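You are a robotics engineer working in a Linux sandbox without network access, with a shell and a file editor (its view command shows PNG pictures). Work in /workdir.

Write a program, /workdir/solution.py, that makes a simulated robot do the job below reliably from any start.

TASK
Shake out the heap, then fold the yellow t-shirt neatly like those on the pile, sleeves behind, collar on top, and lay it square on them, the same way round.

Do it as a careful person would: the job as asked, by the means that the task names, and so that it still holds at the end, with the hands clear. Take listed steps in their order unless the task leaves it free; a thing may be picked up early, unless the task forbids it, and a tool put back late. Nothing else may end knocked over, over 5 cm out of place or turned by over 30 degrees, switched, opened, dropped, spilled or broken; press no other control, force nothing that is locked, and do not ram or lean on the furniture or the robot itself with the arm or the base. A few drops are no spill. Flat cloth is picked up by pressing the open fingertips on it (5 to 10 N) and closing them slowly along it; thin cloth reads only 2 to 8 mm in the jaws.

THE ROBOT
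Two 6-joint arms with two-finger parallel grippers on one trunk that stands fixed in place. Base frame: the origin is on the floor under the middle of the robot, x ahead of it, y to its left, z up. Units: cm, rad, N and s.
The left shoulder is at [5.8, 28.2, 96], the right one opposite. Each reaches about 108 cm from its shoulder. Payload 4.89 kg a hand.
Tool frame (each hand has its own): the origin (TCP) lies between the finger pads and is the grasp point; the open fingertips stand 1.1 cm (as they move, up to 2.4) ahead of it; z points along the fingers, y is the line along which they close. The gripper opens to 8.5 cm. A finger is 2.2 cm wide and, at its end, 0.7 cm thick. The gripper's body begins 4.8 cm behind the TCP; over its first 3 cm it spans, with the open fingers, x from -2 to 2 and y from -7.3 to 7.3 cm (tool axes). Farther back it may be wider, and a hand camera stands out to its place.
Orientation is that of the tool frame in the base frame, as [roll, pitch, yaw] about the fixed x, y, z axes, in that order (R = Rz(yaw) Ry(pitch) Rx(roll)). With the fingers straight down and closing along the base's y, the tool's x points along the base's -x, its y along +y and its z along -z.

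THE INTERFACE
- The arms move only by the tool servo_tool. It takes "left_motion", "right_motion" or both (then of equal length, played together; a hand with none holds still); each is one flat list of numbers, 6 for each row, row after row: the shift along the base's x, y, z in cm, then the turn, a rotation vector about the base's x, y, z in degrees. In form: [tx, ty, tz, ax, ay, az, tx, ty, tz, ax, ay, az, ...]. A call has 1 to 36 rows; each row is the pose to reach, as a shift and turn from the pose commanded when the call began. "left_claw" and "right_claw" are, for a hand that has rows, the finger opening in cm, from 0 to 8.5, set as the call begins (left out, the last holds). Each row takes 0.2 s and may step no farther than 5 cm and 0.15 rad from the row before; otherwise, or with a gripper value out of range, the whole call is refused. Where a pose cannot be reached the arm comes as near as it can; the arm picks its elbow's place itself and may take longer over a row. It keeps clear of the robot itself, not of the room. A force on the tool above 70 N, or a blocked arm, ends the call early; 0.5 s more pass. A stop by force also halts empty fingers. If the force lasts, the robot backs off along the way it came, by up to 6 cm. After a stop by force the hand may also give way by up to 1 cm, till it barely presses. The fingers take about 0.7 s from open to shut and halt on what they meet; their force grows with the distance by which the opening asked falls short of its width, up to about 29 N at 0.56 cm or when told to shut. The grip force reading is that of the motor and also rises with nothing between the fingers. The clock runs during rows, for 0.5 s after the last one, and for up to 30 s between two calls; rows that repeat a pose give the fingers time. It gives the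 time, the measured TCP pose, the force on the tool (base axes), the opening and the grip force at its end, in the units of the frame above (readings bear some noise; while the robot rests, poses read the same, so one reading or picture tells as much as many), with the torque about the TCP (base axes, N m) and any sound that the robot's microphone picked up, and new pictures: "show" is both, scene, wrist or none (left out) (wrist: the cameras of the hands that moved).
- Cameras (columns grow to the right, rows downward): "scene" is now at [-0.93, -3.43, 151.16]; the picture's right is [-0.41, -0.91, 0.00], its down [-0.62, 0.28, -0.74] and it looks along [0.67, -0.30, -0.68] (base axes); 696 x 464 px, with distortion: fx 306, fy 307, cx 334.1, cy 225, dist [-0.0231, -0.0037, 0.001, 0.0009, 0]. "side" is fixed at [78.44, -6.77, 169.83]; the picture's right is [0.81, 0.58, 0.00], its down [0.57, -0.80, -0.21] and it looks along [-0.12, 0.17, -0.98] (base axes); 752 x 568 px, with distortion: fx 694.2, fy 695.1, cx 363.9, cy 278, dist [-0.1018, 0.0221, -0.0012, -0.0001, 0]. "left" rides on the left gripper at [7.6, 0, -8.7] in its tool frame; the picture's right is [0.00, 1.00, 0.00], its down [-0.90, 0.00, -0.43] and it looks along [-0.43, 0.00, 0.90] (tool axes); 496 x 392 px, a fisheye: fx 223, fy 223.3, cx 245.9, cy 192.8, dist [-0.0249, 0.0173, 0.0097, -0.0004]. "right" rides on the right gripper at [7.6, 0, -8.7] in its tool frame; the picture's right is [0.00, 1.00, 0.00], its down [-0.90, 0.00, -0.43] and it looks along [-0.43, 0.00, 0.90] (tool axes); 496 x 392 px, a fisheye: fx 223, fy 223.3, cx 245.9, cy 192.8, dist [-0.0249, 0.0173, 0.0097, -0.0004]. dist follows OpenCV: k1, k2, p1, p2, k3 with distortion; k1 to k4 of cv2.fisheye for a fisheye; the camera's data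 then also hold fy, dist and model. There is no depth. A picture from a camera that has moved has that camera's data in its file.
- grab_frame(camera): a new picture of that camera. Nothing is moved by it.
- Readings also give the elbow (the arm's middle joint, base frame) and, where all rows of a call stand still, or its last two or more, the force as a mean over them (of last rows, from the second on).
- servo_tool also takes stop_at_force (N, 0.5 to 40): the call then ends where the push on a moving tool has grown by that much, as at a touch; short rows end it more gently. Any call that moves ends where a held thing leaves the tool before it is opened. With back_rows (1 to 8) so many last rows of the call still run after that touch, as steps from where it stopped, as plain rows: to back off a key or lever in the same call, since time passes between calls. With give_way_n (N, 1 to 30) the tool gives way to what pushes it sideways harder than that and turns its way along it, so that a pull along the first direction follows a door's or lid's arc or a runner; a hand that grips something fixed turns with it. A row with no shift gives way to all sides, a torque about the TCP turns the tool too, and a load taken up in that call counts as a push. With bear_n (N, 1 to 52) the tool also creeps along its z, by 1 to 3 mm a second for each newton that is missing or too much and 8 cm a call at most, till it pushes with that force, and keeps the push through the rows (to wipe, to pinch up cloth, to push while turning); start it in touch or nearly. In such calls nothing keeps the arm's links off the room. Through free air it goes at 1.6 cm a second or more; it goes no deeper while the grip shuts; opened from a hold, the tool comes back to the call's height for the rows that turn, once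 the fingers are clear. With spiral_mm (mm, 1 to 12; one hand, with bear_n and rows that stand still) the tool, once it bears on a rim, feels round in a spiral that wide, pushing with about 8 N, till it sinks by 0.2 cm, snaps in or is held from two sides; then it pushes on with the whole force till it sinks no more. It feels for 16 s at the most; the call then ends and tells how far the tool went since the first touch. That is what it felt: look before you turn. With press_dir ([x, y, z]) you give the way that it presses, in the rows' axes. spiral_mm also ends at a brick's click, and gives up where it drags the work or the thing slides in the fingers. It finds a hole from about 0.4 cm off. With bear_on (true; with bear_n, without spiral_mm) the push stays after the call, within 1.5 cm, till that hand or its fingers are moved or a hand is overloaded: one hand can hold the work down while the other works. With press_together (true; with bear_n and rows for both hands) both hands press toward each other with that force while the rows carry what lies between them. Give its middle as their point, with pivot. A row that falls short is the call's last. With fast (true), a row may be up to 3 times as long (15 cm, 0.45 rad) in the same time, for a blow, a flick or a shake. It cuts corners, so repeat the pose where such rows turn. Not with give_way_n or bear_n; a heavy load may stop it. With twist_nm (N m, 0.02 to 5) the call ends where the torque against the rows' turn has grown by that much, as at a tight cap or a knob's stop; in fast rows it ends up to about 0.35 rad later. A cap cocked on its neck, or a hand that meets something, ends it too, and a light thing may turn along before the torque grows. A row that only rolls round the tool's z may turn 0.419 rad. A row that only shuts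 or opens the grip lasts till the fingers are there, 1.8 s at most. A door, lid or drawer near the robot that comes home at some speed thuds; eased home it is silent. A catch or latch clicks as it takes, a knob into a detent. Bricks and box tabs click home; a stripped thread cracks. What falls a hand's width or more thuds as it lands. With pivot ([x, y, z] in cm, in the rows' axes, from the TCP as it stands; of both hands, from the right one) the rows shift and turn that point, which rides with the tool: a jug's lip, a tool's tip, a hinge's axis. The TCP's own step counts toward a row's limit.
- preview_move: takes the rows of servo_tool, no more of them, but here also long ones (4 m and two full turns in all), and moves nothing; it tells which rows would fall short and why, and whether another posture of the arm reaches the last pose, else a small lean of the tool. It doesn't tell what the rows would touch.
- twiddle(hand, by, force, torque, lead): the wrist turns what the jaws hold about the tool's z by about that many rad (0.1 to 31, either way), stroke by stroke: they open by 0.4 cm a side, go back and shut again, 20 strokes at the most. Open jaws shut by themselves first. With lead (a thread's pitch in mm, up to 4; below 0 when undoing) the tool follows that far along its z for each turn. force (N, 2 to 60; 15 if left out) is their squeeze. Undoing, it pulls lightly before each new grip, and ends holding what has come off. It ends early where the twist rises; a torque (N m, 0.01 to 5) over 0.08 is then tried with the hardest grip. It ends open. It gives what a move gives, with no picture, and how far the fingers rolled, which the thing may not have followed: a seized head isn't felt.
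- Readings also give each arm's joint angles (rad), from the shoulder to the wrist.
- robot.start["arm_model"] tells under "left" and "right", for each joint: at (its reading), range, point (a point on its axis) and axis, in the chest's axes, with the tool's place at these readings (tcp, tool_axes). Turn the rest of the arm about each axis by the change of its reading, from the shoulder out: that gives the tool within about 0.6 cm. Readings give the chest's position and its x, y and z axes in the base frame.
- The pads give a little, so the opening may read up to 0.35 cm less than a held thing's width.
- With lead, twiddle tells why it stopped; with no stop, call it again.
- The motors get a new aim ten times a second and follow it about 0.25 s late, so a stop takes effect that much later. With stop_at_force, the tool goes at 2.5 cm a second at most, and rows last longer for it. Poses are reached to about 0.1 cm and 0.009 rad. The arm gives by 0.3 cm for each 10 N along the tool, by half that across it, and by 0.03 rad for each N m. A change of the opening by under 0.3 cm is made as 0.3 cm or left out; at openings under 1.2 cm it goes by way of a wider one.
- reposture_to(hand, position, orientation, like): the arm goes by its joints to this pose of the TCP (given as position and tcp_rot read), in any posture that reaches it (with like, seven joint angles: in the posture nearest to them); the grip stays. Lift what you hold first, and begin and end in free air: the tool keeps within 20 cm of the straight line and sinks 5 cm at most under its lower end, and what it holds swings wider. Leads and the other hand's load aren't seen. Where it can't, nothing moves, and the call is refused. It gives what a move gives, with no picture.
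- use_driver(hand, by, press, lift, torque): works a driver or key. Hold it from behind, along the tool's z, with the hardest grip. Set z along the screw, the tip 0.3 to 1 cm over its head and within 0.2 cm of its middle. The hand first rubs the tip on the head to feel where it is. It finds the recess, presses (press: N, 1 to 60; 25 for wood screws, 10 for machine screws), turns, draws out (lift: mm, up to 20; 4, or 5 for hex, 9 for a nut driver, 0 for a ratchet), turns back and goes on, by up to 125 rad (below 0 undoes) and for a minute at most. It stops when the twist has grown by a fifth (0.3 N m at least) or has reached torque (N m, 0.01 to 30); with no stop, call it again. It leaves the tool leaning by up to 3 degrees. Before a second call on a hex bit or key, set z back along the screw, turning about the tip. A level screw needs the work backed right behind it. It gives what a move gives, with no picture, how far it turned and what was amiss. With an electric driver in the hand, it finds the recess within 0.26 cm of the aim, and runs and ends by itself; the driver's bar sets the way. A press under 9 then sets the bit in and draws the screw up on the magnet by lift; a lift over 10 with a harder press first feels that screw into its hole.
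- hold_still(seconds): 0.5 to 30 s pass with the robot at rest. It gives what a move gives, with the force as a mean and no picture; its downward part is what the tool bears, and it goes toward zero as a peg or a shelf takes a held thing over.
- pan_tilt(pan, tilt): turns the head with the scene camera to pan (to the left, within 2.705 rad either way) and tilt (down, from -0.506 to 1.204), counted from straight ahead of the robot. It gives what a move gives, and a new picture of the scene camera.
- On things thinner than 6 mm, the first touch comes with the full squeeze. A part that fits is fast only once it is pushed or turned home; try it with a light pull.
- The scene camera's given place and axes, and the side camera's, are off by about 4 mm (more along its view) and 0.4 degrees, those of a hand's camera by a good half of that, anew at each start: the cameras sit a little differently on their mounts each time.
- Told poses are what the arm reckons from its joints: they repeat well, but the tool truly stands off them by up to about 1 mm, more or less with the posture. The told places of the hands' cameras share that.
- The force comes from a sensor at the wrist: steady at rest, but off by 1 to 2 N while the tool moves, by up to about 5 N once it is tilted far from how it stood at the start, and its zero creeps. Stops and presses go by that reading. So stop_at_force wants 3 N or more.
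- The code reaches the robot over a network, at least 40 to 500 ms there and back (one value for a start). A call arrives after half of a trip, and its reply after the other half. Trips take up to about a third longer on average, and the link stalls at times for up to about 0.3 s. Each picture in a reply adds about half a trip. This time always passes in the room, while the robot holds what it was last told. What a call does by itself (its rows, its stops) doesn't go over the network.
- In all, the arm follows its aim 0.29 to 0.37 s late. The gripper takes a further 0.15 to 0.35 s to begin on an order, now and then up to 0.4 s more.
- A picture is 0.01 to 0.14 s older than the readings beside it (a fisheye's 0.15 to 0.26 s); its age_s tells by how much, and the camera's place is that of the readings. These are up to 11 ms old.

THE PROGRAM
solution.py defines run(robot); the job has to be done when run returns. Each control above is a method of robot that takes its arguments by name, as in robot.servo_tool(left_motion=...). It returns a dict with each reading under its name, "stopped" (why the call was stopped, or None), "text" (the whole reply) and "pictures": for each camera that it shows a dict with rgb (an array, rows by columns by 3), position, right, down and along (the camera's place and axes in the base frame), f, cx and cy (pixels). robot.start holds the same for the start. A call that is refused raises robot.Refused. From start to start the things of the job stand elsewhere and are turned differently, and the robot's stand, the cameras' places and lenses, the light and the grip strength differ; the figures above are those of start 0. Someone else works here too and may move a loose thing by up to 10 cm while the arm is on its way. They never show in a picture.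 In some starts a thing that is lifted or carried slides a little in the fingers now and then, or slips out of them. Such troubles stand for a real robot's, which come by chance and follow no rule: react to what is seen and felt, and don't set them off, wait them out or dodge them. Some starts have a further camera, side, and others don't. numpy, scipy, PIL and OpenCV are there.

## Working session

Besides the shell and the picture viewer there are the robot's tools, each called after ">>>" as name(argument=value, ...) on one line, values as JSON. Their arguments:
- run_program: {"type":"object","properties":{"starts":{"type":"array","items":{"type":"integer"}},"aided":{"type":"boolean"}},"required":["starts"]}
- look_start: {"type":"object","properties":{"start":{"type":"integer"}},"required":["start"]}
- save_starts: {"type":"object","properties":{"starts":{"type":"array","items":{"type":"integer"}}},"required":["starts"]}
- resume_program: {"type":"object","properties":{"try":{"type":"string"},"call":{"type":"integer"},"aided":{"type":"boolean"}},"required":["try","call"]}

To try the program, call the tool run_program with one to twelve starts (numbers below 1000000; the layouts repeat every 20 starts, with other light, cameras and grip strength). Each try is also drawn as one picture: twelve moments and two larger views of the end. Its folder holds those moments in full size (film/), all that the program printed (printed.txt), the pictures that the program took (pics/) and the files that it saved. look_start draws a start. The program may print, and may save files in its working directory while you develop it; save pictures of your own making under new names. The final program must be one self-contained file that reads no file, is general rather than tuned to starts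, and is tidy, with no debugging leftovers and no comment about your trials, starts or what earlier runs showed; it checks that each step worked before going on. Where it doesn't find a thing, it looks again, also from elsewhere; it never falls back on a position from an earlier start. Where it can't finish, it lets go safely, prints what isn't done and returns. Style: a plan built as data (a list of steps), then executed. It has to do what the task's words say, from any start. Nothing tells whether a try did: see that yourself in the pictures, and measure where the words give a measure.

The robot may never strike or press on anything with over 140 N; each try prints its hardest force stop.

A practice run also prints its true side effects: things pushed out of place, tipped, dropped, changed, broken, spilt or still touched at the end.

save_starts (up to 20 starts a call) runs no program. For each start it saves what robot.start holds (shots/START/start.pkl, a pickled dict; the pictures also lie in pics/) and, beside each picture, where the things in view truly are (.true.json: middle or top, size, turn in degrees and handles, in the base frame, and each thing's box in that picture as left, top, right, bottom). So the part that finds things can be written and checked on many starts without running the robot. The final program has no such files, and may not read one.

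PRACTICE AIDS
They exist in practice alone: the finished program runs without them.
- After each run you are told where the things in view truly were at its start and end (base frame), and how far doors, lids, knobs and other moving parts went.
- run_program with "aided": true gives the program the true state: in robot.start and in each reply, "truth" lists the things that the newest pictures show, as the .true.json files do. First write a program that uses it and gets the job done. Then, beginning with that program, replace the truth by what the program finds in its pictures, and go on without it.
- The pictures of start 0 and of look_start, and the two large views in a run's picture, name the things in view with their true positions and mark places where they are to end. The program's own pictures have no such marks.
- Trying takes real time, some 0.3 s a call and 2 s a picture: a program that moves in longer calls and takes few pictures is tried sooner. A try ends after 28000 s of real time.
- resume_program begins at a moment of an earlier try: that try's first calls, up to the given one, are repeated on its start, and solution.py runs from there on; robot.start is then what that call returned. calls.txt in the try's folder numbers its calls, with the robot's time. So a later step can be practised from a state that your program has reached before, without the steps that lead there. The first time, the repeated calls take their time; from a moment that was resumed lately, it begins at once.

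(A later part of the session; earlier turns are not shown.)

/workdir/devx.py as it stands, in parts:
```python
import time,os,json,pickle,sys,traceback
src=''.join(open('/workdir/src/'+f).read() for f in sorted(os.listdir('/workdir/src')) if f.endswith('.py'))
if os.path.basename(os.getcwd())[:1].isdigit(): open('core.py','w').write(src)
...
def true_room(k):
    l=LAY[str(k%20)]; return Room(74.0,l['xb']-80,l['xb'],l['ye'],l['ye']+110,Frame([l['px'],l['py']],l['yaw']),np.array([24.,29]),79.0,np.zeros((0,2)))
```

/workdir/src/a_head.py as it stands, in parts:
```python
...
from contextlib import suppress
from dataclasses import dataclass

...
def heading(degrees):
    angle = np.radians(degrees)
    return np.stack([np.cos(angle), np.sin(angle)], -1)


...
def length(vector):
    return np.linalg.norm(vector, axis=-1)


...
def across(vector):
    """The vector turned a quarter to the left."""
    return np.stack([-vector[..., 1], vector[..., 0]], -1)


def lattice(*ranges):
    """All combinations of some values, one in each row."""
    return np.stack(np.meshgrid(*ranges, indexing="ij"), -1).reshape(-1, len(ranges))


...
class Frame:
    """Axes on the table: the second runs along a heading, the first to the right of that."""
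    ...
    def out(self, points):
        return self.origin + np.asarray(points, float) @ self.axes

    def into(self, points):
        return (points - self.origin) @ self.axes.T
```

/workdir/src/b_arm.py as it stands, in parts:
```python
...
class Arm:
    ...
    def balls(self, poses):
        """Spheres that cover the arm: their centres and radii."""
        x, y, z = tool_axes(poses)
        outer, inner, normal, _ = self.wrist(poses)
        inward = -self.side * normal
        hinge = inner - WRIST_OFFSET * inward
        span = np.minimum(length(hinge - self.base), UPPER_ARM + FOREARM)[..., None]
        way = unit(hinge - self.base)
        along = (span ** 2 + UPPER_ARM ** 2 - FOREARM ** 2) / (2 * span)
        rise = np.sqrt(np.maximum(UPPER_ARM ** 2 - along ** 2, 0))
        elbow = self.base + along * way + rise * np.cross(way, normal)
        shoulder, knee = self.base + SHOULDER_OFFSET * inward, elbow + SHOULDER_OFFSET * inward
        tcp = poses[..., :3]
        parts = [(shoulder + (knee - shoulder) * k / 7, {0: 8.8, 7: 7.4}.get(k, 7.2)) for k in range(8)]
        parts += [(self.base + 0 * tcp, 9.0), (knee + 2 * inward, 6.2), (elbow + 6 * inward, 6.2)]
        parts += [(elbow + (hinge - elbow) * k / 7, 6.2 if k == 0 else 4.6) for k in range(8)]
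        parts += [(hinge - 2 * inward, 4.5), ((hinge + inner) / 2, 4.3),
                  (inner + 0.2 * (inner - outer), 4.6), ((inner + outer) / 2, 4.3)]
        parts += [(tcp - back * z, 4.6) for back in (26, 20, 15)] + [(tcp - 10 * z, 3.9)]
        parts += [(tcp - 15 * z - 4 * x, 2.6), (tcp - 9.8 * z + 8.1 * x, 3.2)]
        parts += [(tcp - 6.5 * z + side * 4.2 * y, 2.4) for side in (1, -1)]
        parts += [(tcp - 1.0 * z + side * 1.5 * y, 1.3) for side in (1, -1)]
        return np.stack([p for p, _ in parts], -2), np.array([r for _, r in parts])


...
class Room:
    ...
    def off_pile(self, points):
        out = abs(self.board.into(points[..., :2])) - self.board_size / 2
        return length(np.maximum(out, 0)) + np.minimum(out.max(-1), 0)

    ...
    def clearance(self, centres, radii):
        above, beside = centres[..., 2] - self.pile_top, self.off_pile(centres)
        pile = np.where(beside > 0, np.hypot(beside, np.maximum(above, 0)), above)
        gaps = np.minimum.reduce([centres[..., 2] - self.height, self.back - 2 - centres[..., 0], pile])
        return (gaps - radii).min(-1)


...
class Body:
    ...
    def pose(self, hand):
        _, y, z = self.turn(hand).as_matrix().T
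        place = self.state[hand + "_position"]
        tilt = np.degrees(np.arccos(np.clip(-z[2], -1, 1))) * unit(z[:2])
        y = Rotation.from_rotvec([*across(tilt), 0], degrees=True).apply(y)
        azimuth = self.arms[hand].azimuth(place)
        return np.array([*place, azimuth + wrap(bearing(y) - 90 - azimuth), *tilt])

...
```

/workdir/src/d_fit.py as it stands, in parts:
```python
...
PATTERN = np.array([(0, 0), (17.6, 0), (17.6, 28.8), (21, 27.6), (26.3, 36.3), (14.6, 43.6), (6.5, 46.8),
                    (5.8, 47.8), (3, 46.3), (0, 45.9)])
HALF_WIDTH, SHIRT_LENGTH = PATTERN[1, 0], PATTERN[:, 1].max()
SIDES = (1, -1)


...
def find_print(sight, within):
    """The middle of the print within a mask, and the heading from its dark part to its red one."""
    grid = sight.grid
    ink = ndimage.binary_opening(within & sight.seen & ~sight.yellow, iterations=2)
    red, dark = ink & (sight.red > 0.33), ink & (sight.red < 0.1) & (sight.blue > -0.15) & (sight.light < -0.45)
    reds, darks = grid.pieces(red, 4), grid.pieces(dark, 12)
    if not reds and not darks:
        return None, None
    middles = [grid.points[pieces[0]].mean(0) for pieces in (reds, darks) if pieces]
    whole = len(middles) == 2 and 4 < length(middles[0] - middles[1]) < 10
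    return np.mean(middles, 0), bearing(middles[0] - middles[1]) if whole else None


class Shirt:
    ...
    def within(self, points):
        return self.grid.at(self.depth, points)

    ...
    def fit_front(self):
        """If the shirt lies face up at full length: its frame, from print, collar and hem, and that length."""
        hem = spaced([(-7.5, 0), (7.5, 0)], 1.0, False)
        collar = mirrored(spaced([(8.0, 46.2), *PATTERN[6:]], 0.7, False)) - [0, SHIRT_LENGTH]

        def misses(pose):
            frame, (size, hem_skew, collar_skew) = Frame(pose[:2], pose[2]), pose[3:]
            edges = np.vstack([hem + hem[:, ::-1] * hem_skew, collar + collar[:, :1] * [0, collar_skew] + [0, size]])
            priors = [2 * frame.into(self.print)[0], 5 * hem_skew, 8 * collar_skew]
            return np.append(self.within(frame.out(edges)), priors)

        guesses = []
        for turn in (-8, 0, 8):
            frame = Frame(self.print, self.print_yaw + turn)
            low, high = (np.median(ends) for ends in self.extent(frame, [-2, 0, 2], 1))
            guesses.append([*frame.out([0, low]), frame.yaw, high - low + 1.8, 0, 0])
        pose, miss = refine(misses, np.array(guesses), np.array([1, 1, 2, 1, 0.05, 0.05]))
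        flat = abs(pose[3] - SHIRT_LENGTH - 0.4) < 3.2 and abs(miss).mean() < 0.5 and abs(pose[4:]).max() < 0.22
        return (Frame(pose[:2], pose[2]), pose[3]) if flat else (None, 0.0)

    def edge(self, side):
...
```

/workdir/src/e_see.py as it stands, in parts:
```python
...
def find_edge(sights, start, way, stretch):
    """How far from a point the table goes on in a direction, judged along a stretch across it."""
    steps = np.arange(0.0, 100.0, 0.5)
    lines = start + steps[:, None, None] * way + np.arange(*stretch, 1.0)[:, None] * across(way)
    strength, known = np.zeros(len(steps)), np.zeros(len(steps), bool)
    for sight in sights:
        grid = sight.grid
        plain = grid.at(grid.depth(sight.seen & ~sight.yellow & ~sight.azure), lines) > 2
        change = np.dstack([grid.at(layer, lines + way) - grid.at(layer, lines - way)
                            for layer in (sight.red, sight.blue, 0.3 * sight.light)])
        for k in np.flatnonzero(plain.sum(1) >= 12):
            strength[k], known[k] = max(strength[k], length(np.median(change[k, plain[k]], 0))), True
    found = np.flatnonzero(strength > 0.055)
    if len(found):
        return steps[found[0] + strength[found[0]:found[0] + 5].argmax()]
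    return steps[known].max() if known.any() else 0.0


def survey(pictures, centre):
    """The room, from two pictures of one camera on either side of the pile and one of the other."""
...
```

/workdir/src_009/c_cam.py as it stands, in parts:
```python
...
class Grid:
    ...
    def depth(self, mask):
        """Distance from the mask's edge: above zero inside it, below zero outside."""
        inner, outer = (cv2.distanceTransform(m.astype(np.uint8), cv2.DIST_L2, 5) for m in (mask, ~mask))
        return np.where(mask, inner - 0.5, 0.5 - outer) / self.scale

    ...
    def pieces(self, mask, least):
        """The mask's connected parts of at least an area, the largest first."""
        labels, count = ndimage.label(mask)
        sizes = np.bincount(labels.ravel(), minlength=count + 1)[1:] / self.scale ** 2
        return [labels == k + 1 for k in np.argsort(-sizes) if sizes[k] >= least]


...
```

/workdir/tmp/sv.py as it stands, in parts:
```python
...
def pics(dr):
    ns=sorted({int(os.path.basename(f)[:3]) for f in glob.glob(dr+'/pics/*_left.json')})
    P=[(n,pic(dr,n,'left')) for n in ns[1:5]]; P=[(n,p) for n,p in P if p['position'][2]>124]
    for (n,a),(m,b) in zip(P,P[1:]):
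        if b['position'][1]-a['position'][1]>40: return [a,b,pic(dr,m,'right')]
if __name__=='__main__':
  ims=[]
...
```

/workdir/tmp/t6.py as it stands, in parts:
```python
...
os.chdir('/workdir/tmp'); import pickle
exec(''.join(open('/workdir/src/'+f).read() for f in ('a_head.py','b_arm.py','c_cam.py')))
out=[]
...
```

View /workdir/tmp/o.png

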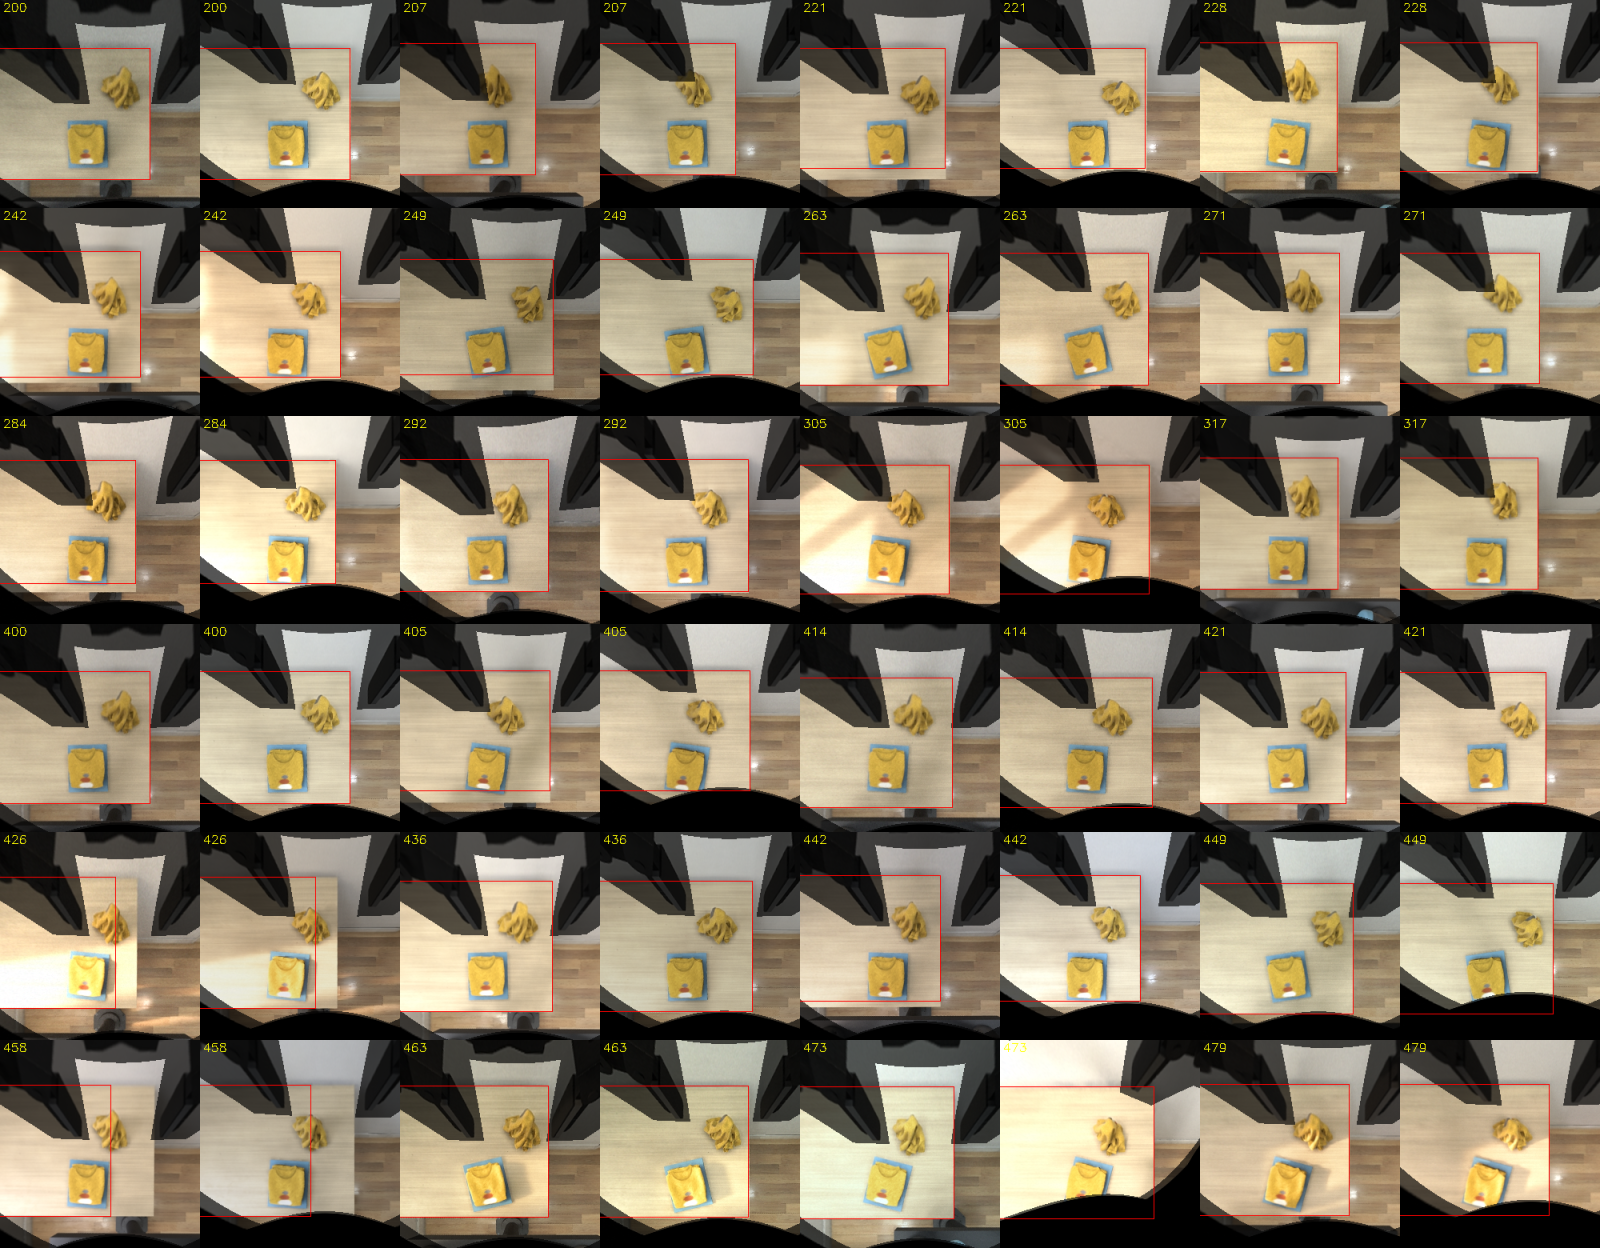

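```bash
cd /workdir; cat > tmp/sv2.py <<'EOF'
from sv import *
import hem
D=[]
for dr in sorted(glob.glob('/workdir/runs/009_*')+glob.glob('/workdir/runs/015_*')):
    k=int(dr.split('start')[1]); P=pics(dr); T=true_room(k); room,S=survey(P,T.board.origin); D.append((k,T,room,S))
def prof(sights,start,way,stretch,least,pct):
    steps = np.arange(0.0, 100.0, 0.5)
    lines = start + steps[:, None, None] * way + np.arange(*stretch, 1.0)[:, None] * across(way)
    strength, known = np.zeros(len(steps)), np.zeros(len(steps), bool)
    for sight in sights:
        grid = sight.grid
        plain = grid.at(grid.depth(sight.seen & ~sight.yellow & ~sight.azure), lines) > 2
        change = np.dstack([grid.at(layer, lines + way) - grid.at(layer, lines - way) for layer in (sight.red, sight.blue, 0.3 * sight.light)])
        for k in np.flatnonzero(plain.sum(1) >= least):
            v=length(np.median(change[k, plain[k]], 0)) if pct is None else np.percentile(length(ndimage.uniform_filter1d(change[k, plain[k]],5,axis=0)),pct)
            strength[k], known[k] = max(strength[k], v), True
    return steps,strength,known
for least,pct in ((12,None),(20,None),(26,None),(12,30),(20,30),(26,30),(20,50)):
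    print('==',least,pct)
    for name,axis,sign,way,stretch in (('front',0, -1, heading(0), (-45, 25)), ('back',0, 1, heading(0), (-25, 45)),('right',1, -1, heading(90), (-12, 50))):
        o=[]
        for k,T,room,S in D:
            c=room.board.origin; rim=room.board_size.max()/2
            st,v,kn=prof(S,c+sign*rim*way,sign*way,stretch,least,pct); t=sign*(getattr(T,name)-c[axis])-rim
            o.append((v[st<t-3.5].max(initial=0),v[abs(st-t)<3.5].max(initial=0)))
        o=np.array(o); print(name,'false',np.sort(o[:,0])[::-1][:6].round(3),'true',np.sort(o[:,1])[:6].round(3))
EOF
cd tmp; python3 sv2.py
```

```text
== 12 None
front false [0.197 0.174 0.107 0.103 0.015 0.014] true [0.108 0.112 0.123 0.131 0.134 0.156]
back false [0.043 0.026 0.024 0.022 0.022 0.02 ] true [0.128 0.128 0.13  0.131 0.132 0.135]
right false [0.12  0.056 0.048 0.039 0.034 0.033] true [0.133 0.14  0.143 0.144 0.145 0.148]
== 20 None
front false [0.197 0.174 0.015 0.014 0.011 0.011] true [0.108 0.112 0.123 0.131 0.134 0.134]
back false [0.043 0.026 0.02  0.02  0.019 0.017] true [0.128 0.128 0.13  0.131 0.132 0.135]
right false [0.12  0.056 0.048 0.039 0.034 0.033] true [0.133 0.14  0.143 0.144 0.145 0.148]
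== 26 None
front false [0.197 0.015 0.014 0.011 0.011 0.011] true [0.087 0.108 0.112 0.123 0.131 0.132]
back false [0.043 0.026 0.02  0.017 0.017 0.017] true [0.126 0.127 0.127 0.128 0.128 0.131]
right false [0.12  0.056 0.047 0.039 0.034 0.033] true [0.133 0.14  0.143 0.144 0.145 0.148]
== 12 30
front false [0.073 0.026 0.025 0.018 0.016 0.011] true [0.096 0.097 0.105 0.106 0.119 0.124]
back false [0.028 0.026 0.023 0.022 0.02  0.019] true [0.126 0.126 0.128 0.128 0.128 0.13 ]
right false [0.059 0.038 0.031 0.029 0.027 0.027] true [0.117 0.119 0.126 0.135 0.138 0.139]
== 20 30
front false [0.026 0.025 0.016 0.011 0.009 0.009] true [0.096 0.097 0.104 0.105 0.106 0.119]
back false [0.028 0.026 0.019 0.019 0.018 0.016] true [0.126 0.126 0.128 0.128 0.128 0.13 ]
right false [0.059 0.038 0.031 0.029 0.027 0.027] true [0.117 0.119 0.126 0.135 0.138 0.139]
== 26 30
front false [0.025 0.016 0.011 0.009 0.009 0.009] true [0.08  0.087 0.096 0.097 0.099 0.105]
back false [0.028 0.026 0.019 0.017 0.016 0.015] true [0.123 0.124 0.125 0.126 0.128 0.128]
right false [0.059 0.038 0.031 0.029 0.027 0.026] true [0.117 0.119 0.126 0.135 0.138 0.139]
== 20 50
front false [0.191 0.174 0.032 0.029 0.02  0.016] true [0.118 0.133 0.152 0.152 0.158 0.162]
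back false [0.044 0.028 0.027 0.02  0.019 0.017] true [0.128 0.129 0.13  0.131 0.131 0.134]
right false [0.121 0.059 0.058 0.038 0.036 0.035] true [0.147 0.149 0.149 0.152 0.153 0.153]
```

```bash
cd /workdir; grep -n "" runs/015_start458/log.txt | sed -n '36,56p' | cut -c1-250; python3 tmp/ov.py tmp/o.png 5 015_436:4,5,6,7,10 015_400:4,5 015_414:4 015_458:4,6
```

```text
36:#25 servo 1 {'left_claw': 4.0} c0.0 w1015 t80.2  |l [79.9, 89.4, 77.8] (68, 0, 0) F[-0.5, 0.0, 0.0] w4.03 |r [73.1, 38.1, 77.8] (57, 27, 32) F[-0.6, 0.1, 0.8] w4.0
37:#26 servo 2 {} c0.0 w1019 t81.4  |l [79.8, 89.3, 86.9] (68, 0, 0) F[-0.6, 0.6, 0.1] w4.03 |r [73.1, 38.1, 86.8] (57, 27, 32) F[-0.5, 0.4, 0.2] w4.0
38:#27 servo 21 {'left_claw': 8.5, 'show': 'wrist'} c0.1 w1027 t86.3  |l [65.0, 65.1, 104.7] (66, 0, 0) F[-0.7, 0.0, 0.3] w8.51 |r [57.8, -46.6, 108.0] (-5, 0, 0) F[-0.2, 0.5, 0.0] w8.51
39:      own [[46.7, 79.7, 74.2], [46.6, 47.0, 76.0], [73.9, 38.3, 76.0], [80.1, 90.5, 75.1]] neck [68.7, 64.6, 74.6] open 0.69 top 77.6
40:LOOK 03_look area 1222 print None yaw None size 0.0 skirt 0.73
41:STEP C pts [[48.1, 49.6], [48.7, 77.7]] marks [[15.8, 1.7], [-15.8, 1.7]] pinch {'right': [48.0, 49.0, 77.0, 81.0, 4.0, 25.0], 'left': [49.0, 78.0, 77.0, 89.0, 0.0, 0.0]} centre [66. 60.] angle 38 side -1.0 span 31.6
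42:#28 servo 23 {'left_claw': 4.0, 'show': 'wrist'} c1.3 w1038 t93.0  |l [48.8, 77.7, 85.7] (88, 0, 0) F[-0.5, 0.6, -0.2] w4.0 |r [47.9, 49.0, 85.7] (81, 5, 27) F[-0.9, 0.1, 1.5] w4.0
43:      own [[46.7, 79.7, 74.2], [46.6, 47.0, 76.0], [73.9, 38.3, 76.0], [80.1, 90.5, 75.1]] neck [68.7, 64.6, 74.6] open 0.69 top 77.6
44:#29 servo 3 {} c0.0 w1044 t94.3  |l [48.7, 77.7, 76.7] (88, 0, 0) F[-0.3, 0.8, 1.0] w4.0 |r [48.0, 49.0, 76.8] (81, 5, 27) F[-0.8, 0.1, 1.5] w4.0
45:#30 servo 2 {'bear_n': 7.7} c0.0 w1055 t95.4  |l [48.7, 77.7, 76.5] (88, 0, 0) F[-0.3, 0.6, 3.5] w4.0 |r [48.1, 49.0, 76.6] (81, 5, 27) F[-0.6, 1.0, 5.5] w4.03
46:#31 servo 6 {'bear_n': 7.7, 'left_claw': 0.0} c0.0 w1149 t102.0  |l [49.0, 77.8, 76.6] (88, 0, 0) F[-2.4, 0.4, 6.6] w0.32 |r [48.2, 49.0, 76.8] (81, 5, 27) F[-2.2, 0.1, 7.1] w0.35
47:#32 servo 25 {} c0.0 w1217 t107.7  |l [92.2, 49.7, 128.3] (38, 36, 3) F[-2.4, 1.3, -1.0] w0.32 |r [69.4, 32.2, 128.2] (30, 38, 45) F[-1.3, 0.1, 1.6] w0.35
48:#33 servo 11 {'stop_at_force': 3.5} c0.0 w1235 t109.6 stopped in row 6 (left hand): the force on the tool changed by as much |l [93.5, 50.8, 128.3] (38, 38, 3) F[-4.3, -0.6, -0.6] w0.32 |r [68.0, 31.2, 128.1] (30, 38, 45) F[1.5, 1.6, 1.0] w0.35 st
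49:#34 servo 11 {'fast': True} c0.0 w1270 t112.5  |l [93.5, 50.7, 128.2] (37, 38, 3) F[-4.2, -0.2, -0.7] w0.32 |r [68.1, 31.1, 128.2] (29, 38, 45) F[2.0, 2.1, 1.4] w0.35
50:#35 servo 6 {} c0.0 w1288 t114.4  |l [102.6, 38.0, 122.6] (37, 48, -1) F[-3.9, -0.3, -0.9] w0.32 |r [77.8, 19.2, 122.6] (30, 32, 27) F[1.5, 1.1, 0.4] w0.35
51:#36 servo 19 {} c0.0 w1358 t119.8  |l [79.0, 69.1, 77.8] (37, 0, 0) F[-1.1, -0.3, 0.3] w0.32 |r [54.2, 50.0, 78.2] (30, 16, 31) F[2.2, -2.1, 9.9] w0.35
52:#37 servo 1 {'left_claw': 4.0} c0.0 w1392 t123.1  |l [78.9, 69.2, 77.8] (37, 0, 0) F[0.2, 0.3, -0.4] w4.03 |r [54.0, 50.1, 78.6] (30, 16, 30) F[-0.6, 0.9, 6.9] w4.03
53:#38 servo 2 {} c0.0 w1401 t124.1  |l [78.9, 69.2, 86.8] (37, 0, 0) F[0.1, 0.4, -0.2] w4.03 |r [54.2, 50.1, 86.8] (30, 19, 37) F[-0.5, 0.7, 1.4] w4.03
54:#39 servo 23 {'left_claw': 8.5, 'show': 'wrist'} c0.1 w1411 t129.6  |l [81.4, 44.6, 109.8] (46, 0, 0) F[-0.8, 0.9, 0.7] w8.51 |r [57.7, -46.5, 108.0] (-5, 0, 0) F[-0.1, -0.1, 0.3] w8.51
55:      own [[78.8, 72.0, 74.3], [51.8, 51.3, 74.6], [68.9, 19.7, 74.2], [101.1, 43.7, 74.1]] neck [89.0, 32.4, 74.2] open 0.85 top 77.6
56:#40 servo 13 {'left_claw': 8.5, 'show': 'wrist'} c0.2 w1417 t133.2  |l [78.9, 45.4, 118.9] (-42, 0, 0) F[0.0, 1.4, -0.5] w8.51 |r [57.9, -46.6, 108.0] (-4, 0, 0) F[0.3, 0.0, 0.5] w8.51
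```

View /workdir/tmp/o.png

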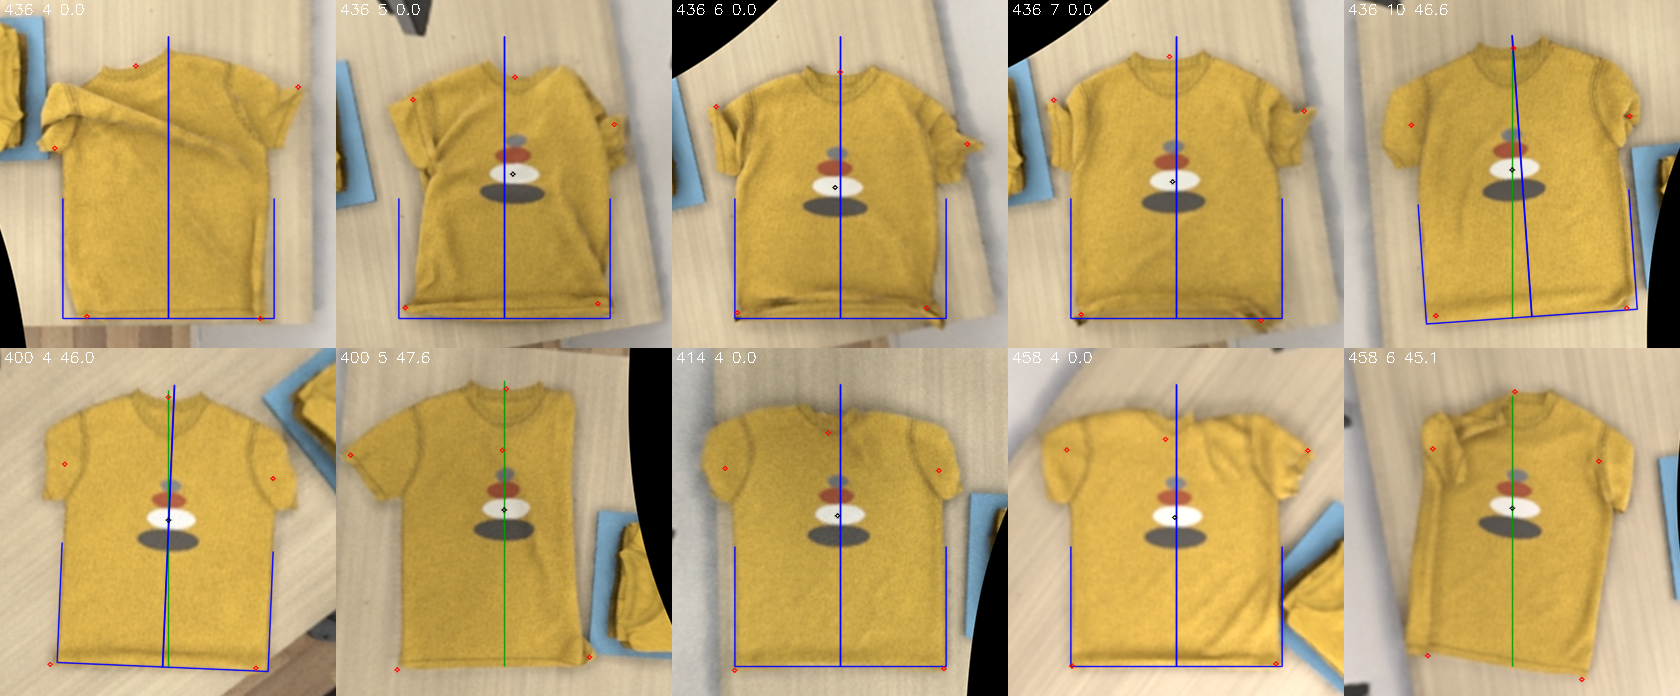

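```bash
cd /workdir; rm -rf src_015; cp -r src src_015; cat > tmp/ed1.py <<'EOF'
import re
def sub(f,a,b):
    p='/workdir/src/'+f; s=open(p).read(); assert s.count(a)==1,(f,a,s.count(a)); open(p,'w').write(s.replace(a,b))
if __name__=='__main__':
  sub('a_head.py','from dataclasses import dataclass','from dataclasses import dataclass, replace')
  # room
  sub('b_arm.py','(tcp - 6.5 * z + side * 4.2 * y, 2.4)','(tcp - 6.5 * z + side * 4.7 * y, 2.5)')
  sub('b_arm.py','above, beside = centres[..., 2] - self.pile_top, self.off_pile(centres)','above, beside = centres[..., 2] - self.pile_top - 1.0, self.off_pile(centres) - 0.8')
  # print
  sub('d_fit.py','''    red, dark = ink & (sight.red > 0.33), ink & (sight.red < 0.1) & (sight.blue > -0.15) & (sight.light < -0.45)
    reds, darks = grid.pieces(red, 4), grid.pieces(dark, 12)
''','''    around = sight.yellow & (grid.depth(ink) > -2.5)
    if not around.any():
        return None, None
    dark = (sight.red < 0.1) & (sight.blue > -0.15) & (sight.light < np.median(sight.light[around]) - 0.37)
    reds, darks = grid.pieces(ink & (sight.red > 0.33), 4), grid.pieces(ink & dark, 12)
''')
  sub('d_fit.py','''HALF_WIDTH, SHIRT_LENGTH = PATTERN[1, 0], PATTERN[:, 1].max()
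''','''HALF_WIDTH, SHIRT_LENGTH = PATTERN[1, 0], PATTERN[:, 1].max()
CHEST = 22.0   # from the print's middle to the collar's tips
''')
  sub('d_fit.py','''- [0, SHIRT_LENGTH]

''','''- [0, SHIRT_LENGTH]
        sides = lattice([-HALF_WIDTH, HALF_WIDTH], [3, 6, 9, 12])

''')
  sub('d_fit.py','''            return np.append(self.within(frame.out(edges)), priors)
''','''            return np.concatenate([self.within(frame.out(edges)), priors, self.within(frame.out(sides)).clip(-2.5, 2.5)])
''')
  sub('d_fit.py','''        flat = abs(pose[3] - SHIRT_LENGTH - 0.4) < 3.2 and abs(miss).mean() < 0.5 and abs(pose[4:]).max() < 0.22
        return (Frame(pose[:2], pose[2]), pose[3]) if flat else (None, 0.0)
''','''        frame, size = Frame(pose[:2], pose[2]), pose[3]
        whole = abs(size - SHIRT_LENGTH + 0.6) < 4.2 and abs(size - frame.into(self.print)[1] - CHEST) < 2.0
        flat = abs(miss[:-len(sides)]).mean() < 0.5 and abs(pose[4:]).max() < 0.22
        return (frame, size) if whole and flat else (None, 0.0)
''')
  # edges
  sub('e_see.py','''        for k in np.flatnonzero(plain.sum(1) >= 12):
            strength[k], known[k] = max(strength[k], length(np.median(change[k, plain[k]], 0))), True
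    found = np.flatnonzero(strength > 0.055)
''','''        for k in np.flatnonzero(plain.sum(1) >= 20):
            along = length(ndimage.uniform_filter1d(change[k, plain[k]], 5, axis=0))
            strength[k], known[k] = max(strength[k], np.percentile(along, 30)), True
    found = np.flatnonzero(strength > 0.075)
''')
EOF
python3 tmp/ed1.py; python3 tmp/hem.py '015_*' 2>&1 | cut -c1-150 | grep -E " pr|426"; python3 tmp/sv.py
```

```text
400 04 D A1593 sk0.16 pr size 46.0 [16.6 20.4] b3.9 [16.4 20.2] b2.1 [[-19.0, -0.0, 0.2], [15.3, -0.0, 0.3], [17.6, 31.6, 0.6], [-17.2, 33.4, 0.6]]
400 05 B A1413 sk1.22 pr size 47.6 [12.1 10.6] b1.6 [15.1 24.6] b5.5 [[-18.5, -0.3, 0.2], [13.6, 1.4, 1.0], [-0.4, 36.1, 0.7], [-25.7, 35.6, 0.7]]
400 09 A A1453 sk1.16 pr 
405 04 D A1602 sk0.21 pr size 47.1 [16.7 19.2] b2.9 [16.5 19.6] b2.1 [[-17.5, 1.0, 0.2], [16.4, -1.1, 0.5], [17.5, 31.7, 0.7], [-17.0, 33.0, 0.7]]
405 05 E A1353 sk1.46 pr size 48.6 [10.5  9.3] b0.3 [15.5 23.5] b5.0 [[-17.8, 0.9, 0.2], [5.3, -0.5, 0.4], [-4.7, 35.7, 0.8], [-25.2, 36.1, 1.0]]
405 06 F A930 sk1.86 pr size 49.2 [11.6  9.3] b0.3 [8.6 8.8] b0.2 [[-2.0, 0.0, 0.2], [6.8, 0.1, 0.4], [-4.7, 35.9, 0.1], [1.1, 36.3, 0.9]]
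414 04 C A1547 sk0.23 pr 
414 05 D A1600 sk0.22 pr size 46.8 [17.  19.8] b4.5 [16.1 20.2] b2.9 [[-17.9, 3.1, 0.2], [16.3, 0.2, -0.2], [17.2, 31.1, 0.8], [-16.1, 36.1, 0.1]]
414 06 E A1349 sk1.50 pr size 48.1 [ 8.7 11.1] b0.4 [15.6 23.9] b5.6 [[-18.0, -0.3, 0.2], [3.2, 2.4, 1.2], [-0.9, 37.5, 0.7], [-24.0, 36.0, 0.1]]
414 07 E A956 sk1.96 pr size 48.4 [ 9.5 12. ] b0.3 [10.6  8.1] b0.3 [[-5.6, -0.8, 0.2], [4.0, 2.7, 0.9], [-0.3, 37.9, 0.7], [-0.6, 34.6, 0.5]]
414 08 D A930 sk1.94 pr size 48.8 [ 8.2 11.1] b0.3 [11.3  8. ] b0.4 [[-6.8, -0.8, 0.2], [2.4, 2.1, 0.9], [-0.9, 39.6, 0.9], [-0.5, 34.7, 0.1]]
414 09 E A1316 sk1.43 pr size 48.8 [15.7 22.8] b4.6 [10.2  7.9] b0.4 [[-5.7, -1.5, 0.3], [17.8, 1.2, 1.2], [23.5, 37.0, 0.9], [6.7, 35.2, 0.1]]
414 10 D A912 sk1.82 pr size 49.3 [ 8.7 10. ] b0.3 [11.6  7.2] b0.5 [[-7.1, -0.8, 0.3], [2.3, 1.1, 0.5], [-2.1, 37.2, 1.4], [7.6, 35.5, 0.2]]
414 11 - A1317 sk1.45 pr size 49.5 [15.7 22.6] b4.7 [10.1  7.3] b0.4 [[-5.3, -1.2, 0.2], [17.7, 1.0, 1.1], [23.2, 36.4, 0.9], [8.3, 35.9, 0.1]]
421 06 D A1632 sk0.12 pr size 47.8 [17.  19.3] b3.7 [16.5 19.8] b2.4 [[-17.6, -0.3, 0.8], [16.0, 0.4, 0.6], [17.0, 31.4, 0.7], [-14.9, 37.8, 0.1]]
421 07 E A1391 sk1.47 pr size 48.9 [10.4  9.9] b0.4 [15.8 24.1] b6.2 [[-17.5, 0.1, 1.1], [5.1, -0.8, 0.6], [-3.3, 34.0, 0.9], [-24.8, 35.8, 0.3]]
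421 08 F A958 sk1.82 pr size 49.1 [11.2 10.2] b0.4 [9.4 8.9] b0.4 [[-3.6, -0.1, 0.2], [6.0, -0.1, 0.6], [-2.8, 34.2, 0.8], [0.6, 36.9, 0.6]]
426 03 B A939 sk1.26  
426 04 B A1128 sk1.43  
426 05 C A1255 sk0.35  
426 06 C A1590 sk0.20 pr size 46.3 [16.5 19.6] b2.6 [16.1 20.8] b4.1 [[-17.8, -1.3, 0.2], [16.9, -1.1, -0.1], [15.9, 31.8, 0.1], [-16.9, 32.3, 0.1]]
426 07 C A1517 sk0.51 pr size 44.1 [15.6 21. ] b2.9 [16.3 20.5] b3.8 [[-18.4, -0.0, 0.2], [11.7, -1.3, 0.2], [16.2, 31.7, 0.1], [-16.8, 31.3, 0.1]]
426 08 B A1507 sk0.43 pr size 43.2 [15.6 21.1] b3.0 [16.4 21.2] b4.8 [[-18.7, 0.0, 0.5], [11.8, -0.4, 0.2], [16.2, 30.8, 0.1], [-17.4, 30.5, 0.1]]
426 09 - A1586 sk0.23 pr 
436 05 C A1333 sk1.04 pr 
436 06 C A1422 sk0.55 pr 
436 07 B A1535 sk0.31 pr size 44.5 [16.4 21.1] b5.3 [16.3 19.7] b3.7 [[-16.3, 1.2, 3.6], [13.6, -1.0, 1.4], [22.2, 33.6, 1.3], [-19.4, 37.1, 1.3]]
436 09 C A1406 sk0.41 pr 
436 10 - A1592 sk0.28 pr size 46.5 [16.5 19.2] b2.0 [15.8 21.8] b4.9 [[-15.9, 1.4, 0.2], [15.9, 0.4, 0.4], [18.7, 32.3, 0.8], [-17.7, 33.4, 0.3]]
449 07 C A1372 sk0.45 pr 
449 08 D A1632 sk0.25 pr size 46.6 [16.5 20.8] b3.3 [16.4 20.8] b3.7 [[-17.8, 0.2, 0.2], [15.6, -0.7, 0.2], [17.7, 32.4, 0.5], [-18.9, 32.7, 0.1]]
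449 09 - A1333 sk1.48 pr size 48.4 [15.6 23.9] b5.7 [9.6 9. ] b0.3 [[-4.0, -0.9, 0.2], [16.8, -0.6, 1.3], [23.8, 35.6, 0.1], [6.5, 37.1, 0.7]]
458 04 B A1508 sk0.55 pr 
458 06 D A1386 sk1.17 pr 
458 07 E A1360 sk1.09 pr size 47.5 [14.3  8.1] b0.4 [16.1 21.5] b7.5 [[-17.3, 0.1, 0.5], [12.5, -1.6, 0.3], [-3.9, 32.0, 1.1], [-24.8, 35.4, 1.6]]
458 08 D A891 sk1.89 pr size 48.4 [13.5  7.9] b0.4 [6.9 8.8] b0.5 [[1.5, 1.1, 0.2], [11.5, -1.2, 0.2], [-3.1, 32.8, 1.3], [-7.6, 39.7, 0.1]]
458 09 E A1357 sk1.34 pr size 47.9 [12.2  8. ] b0.3 [15.5 23.7] b5.0 [[-16.8, 0.2, 0.7], [9.5, -1.9, 0.8], [-5.7, 32.6, 0.8], [-25.9, 36.1, 1.6]]
458 10 F A886 sk1.86 pr size 48.2 [11.3  7.8] b0.3 [9. 9.] b0.2 [[-2.5, 0.4, 0.2], [8.7, -1.4, 0.8], [-6.4, 34.2, 0.3], [-0.9, 37.7, 0.8]]
463 04 D A1602 sk0.15 pr size 46.4 [16.8 19.8] b3.1 [16.5 19.7] b1.7 [[-17.8, 0.2, 0.3], [15.6, -0.2, 0.2], [18.0, 31.5, 0.5], [-16.6, 34.0, 0.3]]
463 05 E A1379 sk1.38 pr size 48.0 [11.3  9.3] b0.3 [15.5 24.2] b5.6 [[-17.9, -0.1, 0.8], [6.3, -0.5, 0.7], [-1.3, 35.5, 1.0], [-26.4, 35.9, 1.0]]
463 06 F A919 sk1.88 pr size 48.3 [12.1  9.8] b0.5 [7.9 8.8] b0.3 [[-0.9, -0.1, 0.2], [7.5, 0.6, 0.7], [-2.3, 36.3, 0.5], [-5.9, 36.4, 0.2]]
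473 05 C A1385 sk0.86 pr 
473 06 C A1286 sk0.66 pr 
473 07 C A1311 sk0.76 pr 
473 08 B A1294 sk0.64 pr 
479 06 D A1618 sk0.29 pr size 46.3 [16.2 20.9] b3.1 [16.4 20.3] b4.2 [[-18.7, -0.6, 0.3], [15.7, -0.7, 0.8], [18.1, 32.1, 0.8], [-17.6, 32.3, 0.1]]
479 07 E A1324 sk1.44 pr size 48.3 [10.5  9.7] b0.3 [16.5 20.6] b6.4 [[-18.3, 0.2, 0.4], [4.8, 1.7, 0.6], [-3.6, 35.7, 0.6], [-23.4, 37.2, 0.4]]
479 08 F A937 sk1.89 pr size 49.2 [12.4  9.6] b0.3 [8.1 8.8] b0.3 [[-1.5, -0.0, 0.2], [6.8, 2.7, 0.6], [-3.2, 36.1, 0.5], [0.9, 37.5, 0.5]]
200 h73.4 top78.6 front -1.4 back 0.6 right -0.4 left 150 19
207 h73.8 top78.8 front -1.8 back 0.2 right 0.6 left 144 26
221 h73.6 top78.6 front -1.9 back -0.3 right -0.1 left 150 26
228 h73.6 top78.6 front -1.4 back -0.2 right -0.4 left 145 23
242 h73.6 top78.6 front -1.6 back 0.2 right 0.3 left 147 24
249 h73.6 top78.0 front -1.0 back 1.1 right -0.5 left 148 19
263 h73.4 top78.0 front -2.7 back -0.8 right -0.3 left 149 18
271 h73.6 top78.6 front -2.1 back -0.4 right -0.8 left 145 22
284 h73.4 top78.8 front -1.6 back 1.1 right 1.8 left 146 24
292 h73.0 top78.4 front -2.1 back 0.7 right -0.4 left 150 24
305 h74.0 top78.8 front 0.5 back 2.0 right -0.0 left 148 25
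317 h73.8 top78.8 front -0.3 back 1.1 right 0.8 left 146 28
400 h73.4 top78.2 front -0.2 back 1.4 right -0.8 left 149 21
405 h73.6 top78.6 front 0.4 back 2.5 right 0.1 left 148 23
414 h73.8 top78.8 front 0.0 back 0.9 right -1.5 left 146 21
421 h73.8 top78.8 front -1.8 back -0.4 right -1.1 left 147 19
426 h73.6 top79.2 front -1.1 back 0.6 right -0.4 left 143 25
436 h73.4 top78.6 front -3.1 back -1.4 right -0.9 left 147 22
442 h73.4 top78.4 front -1.6 back 0.4 right -0.6 left 146 24
449 h74.0 top78.6 front -0.5 back 1.0 right -0.4 left 147 23
458 h73.8 top79.4 front 0.5 back 1.1 right 0.1 left 149 22
463 h72.8 top79.0 front -2.3 back -0.7 right -0.2 left 150 20
473 h73.8 top79.2 front -1.1 back 0.8 right 0.3 left 149 22
479 h73.6 top79.4 front -0.6 back 1.2 right -0.1 left 149 25
```

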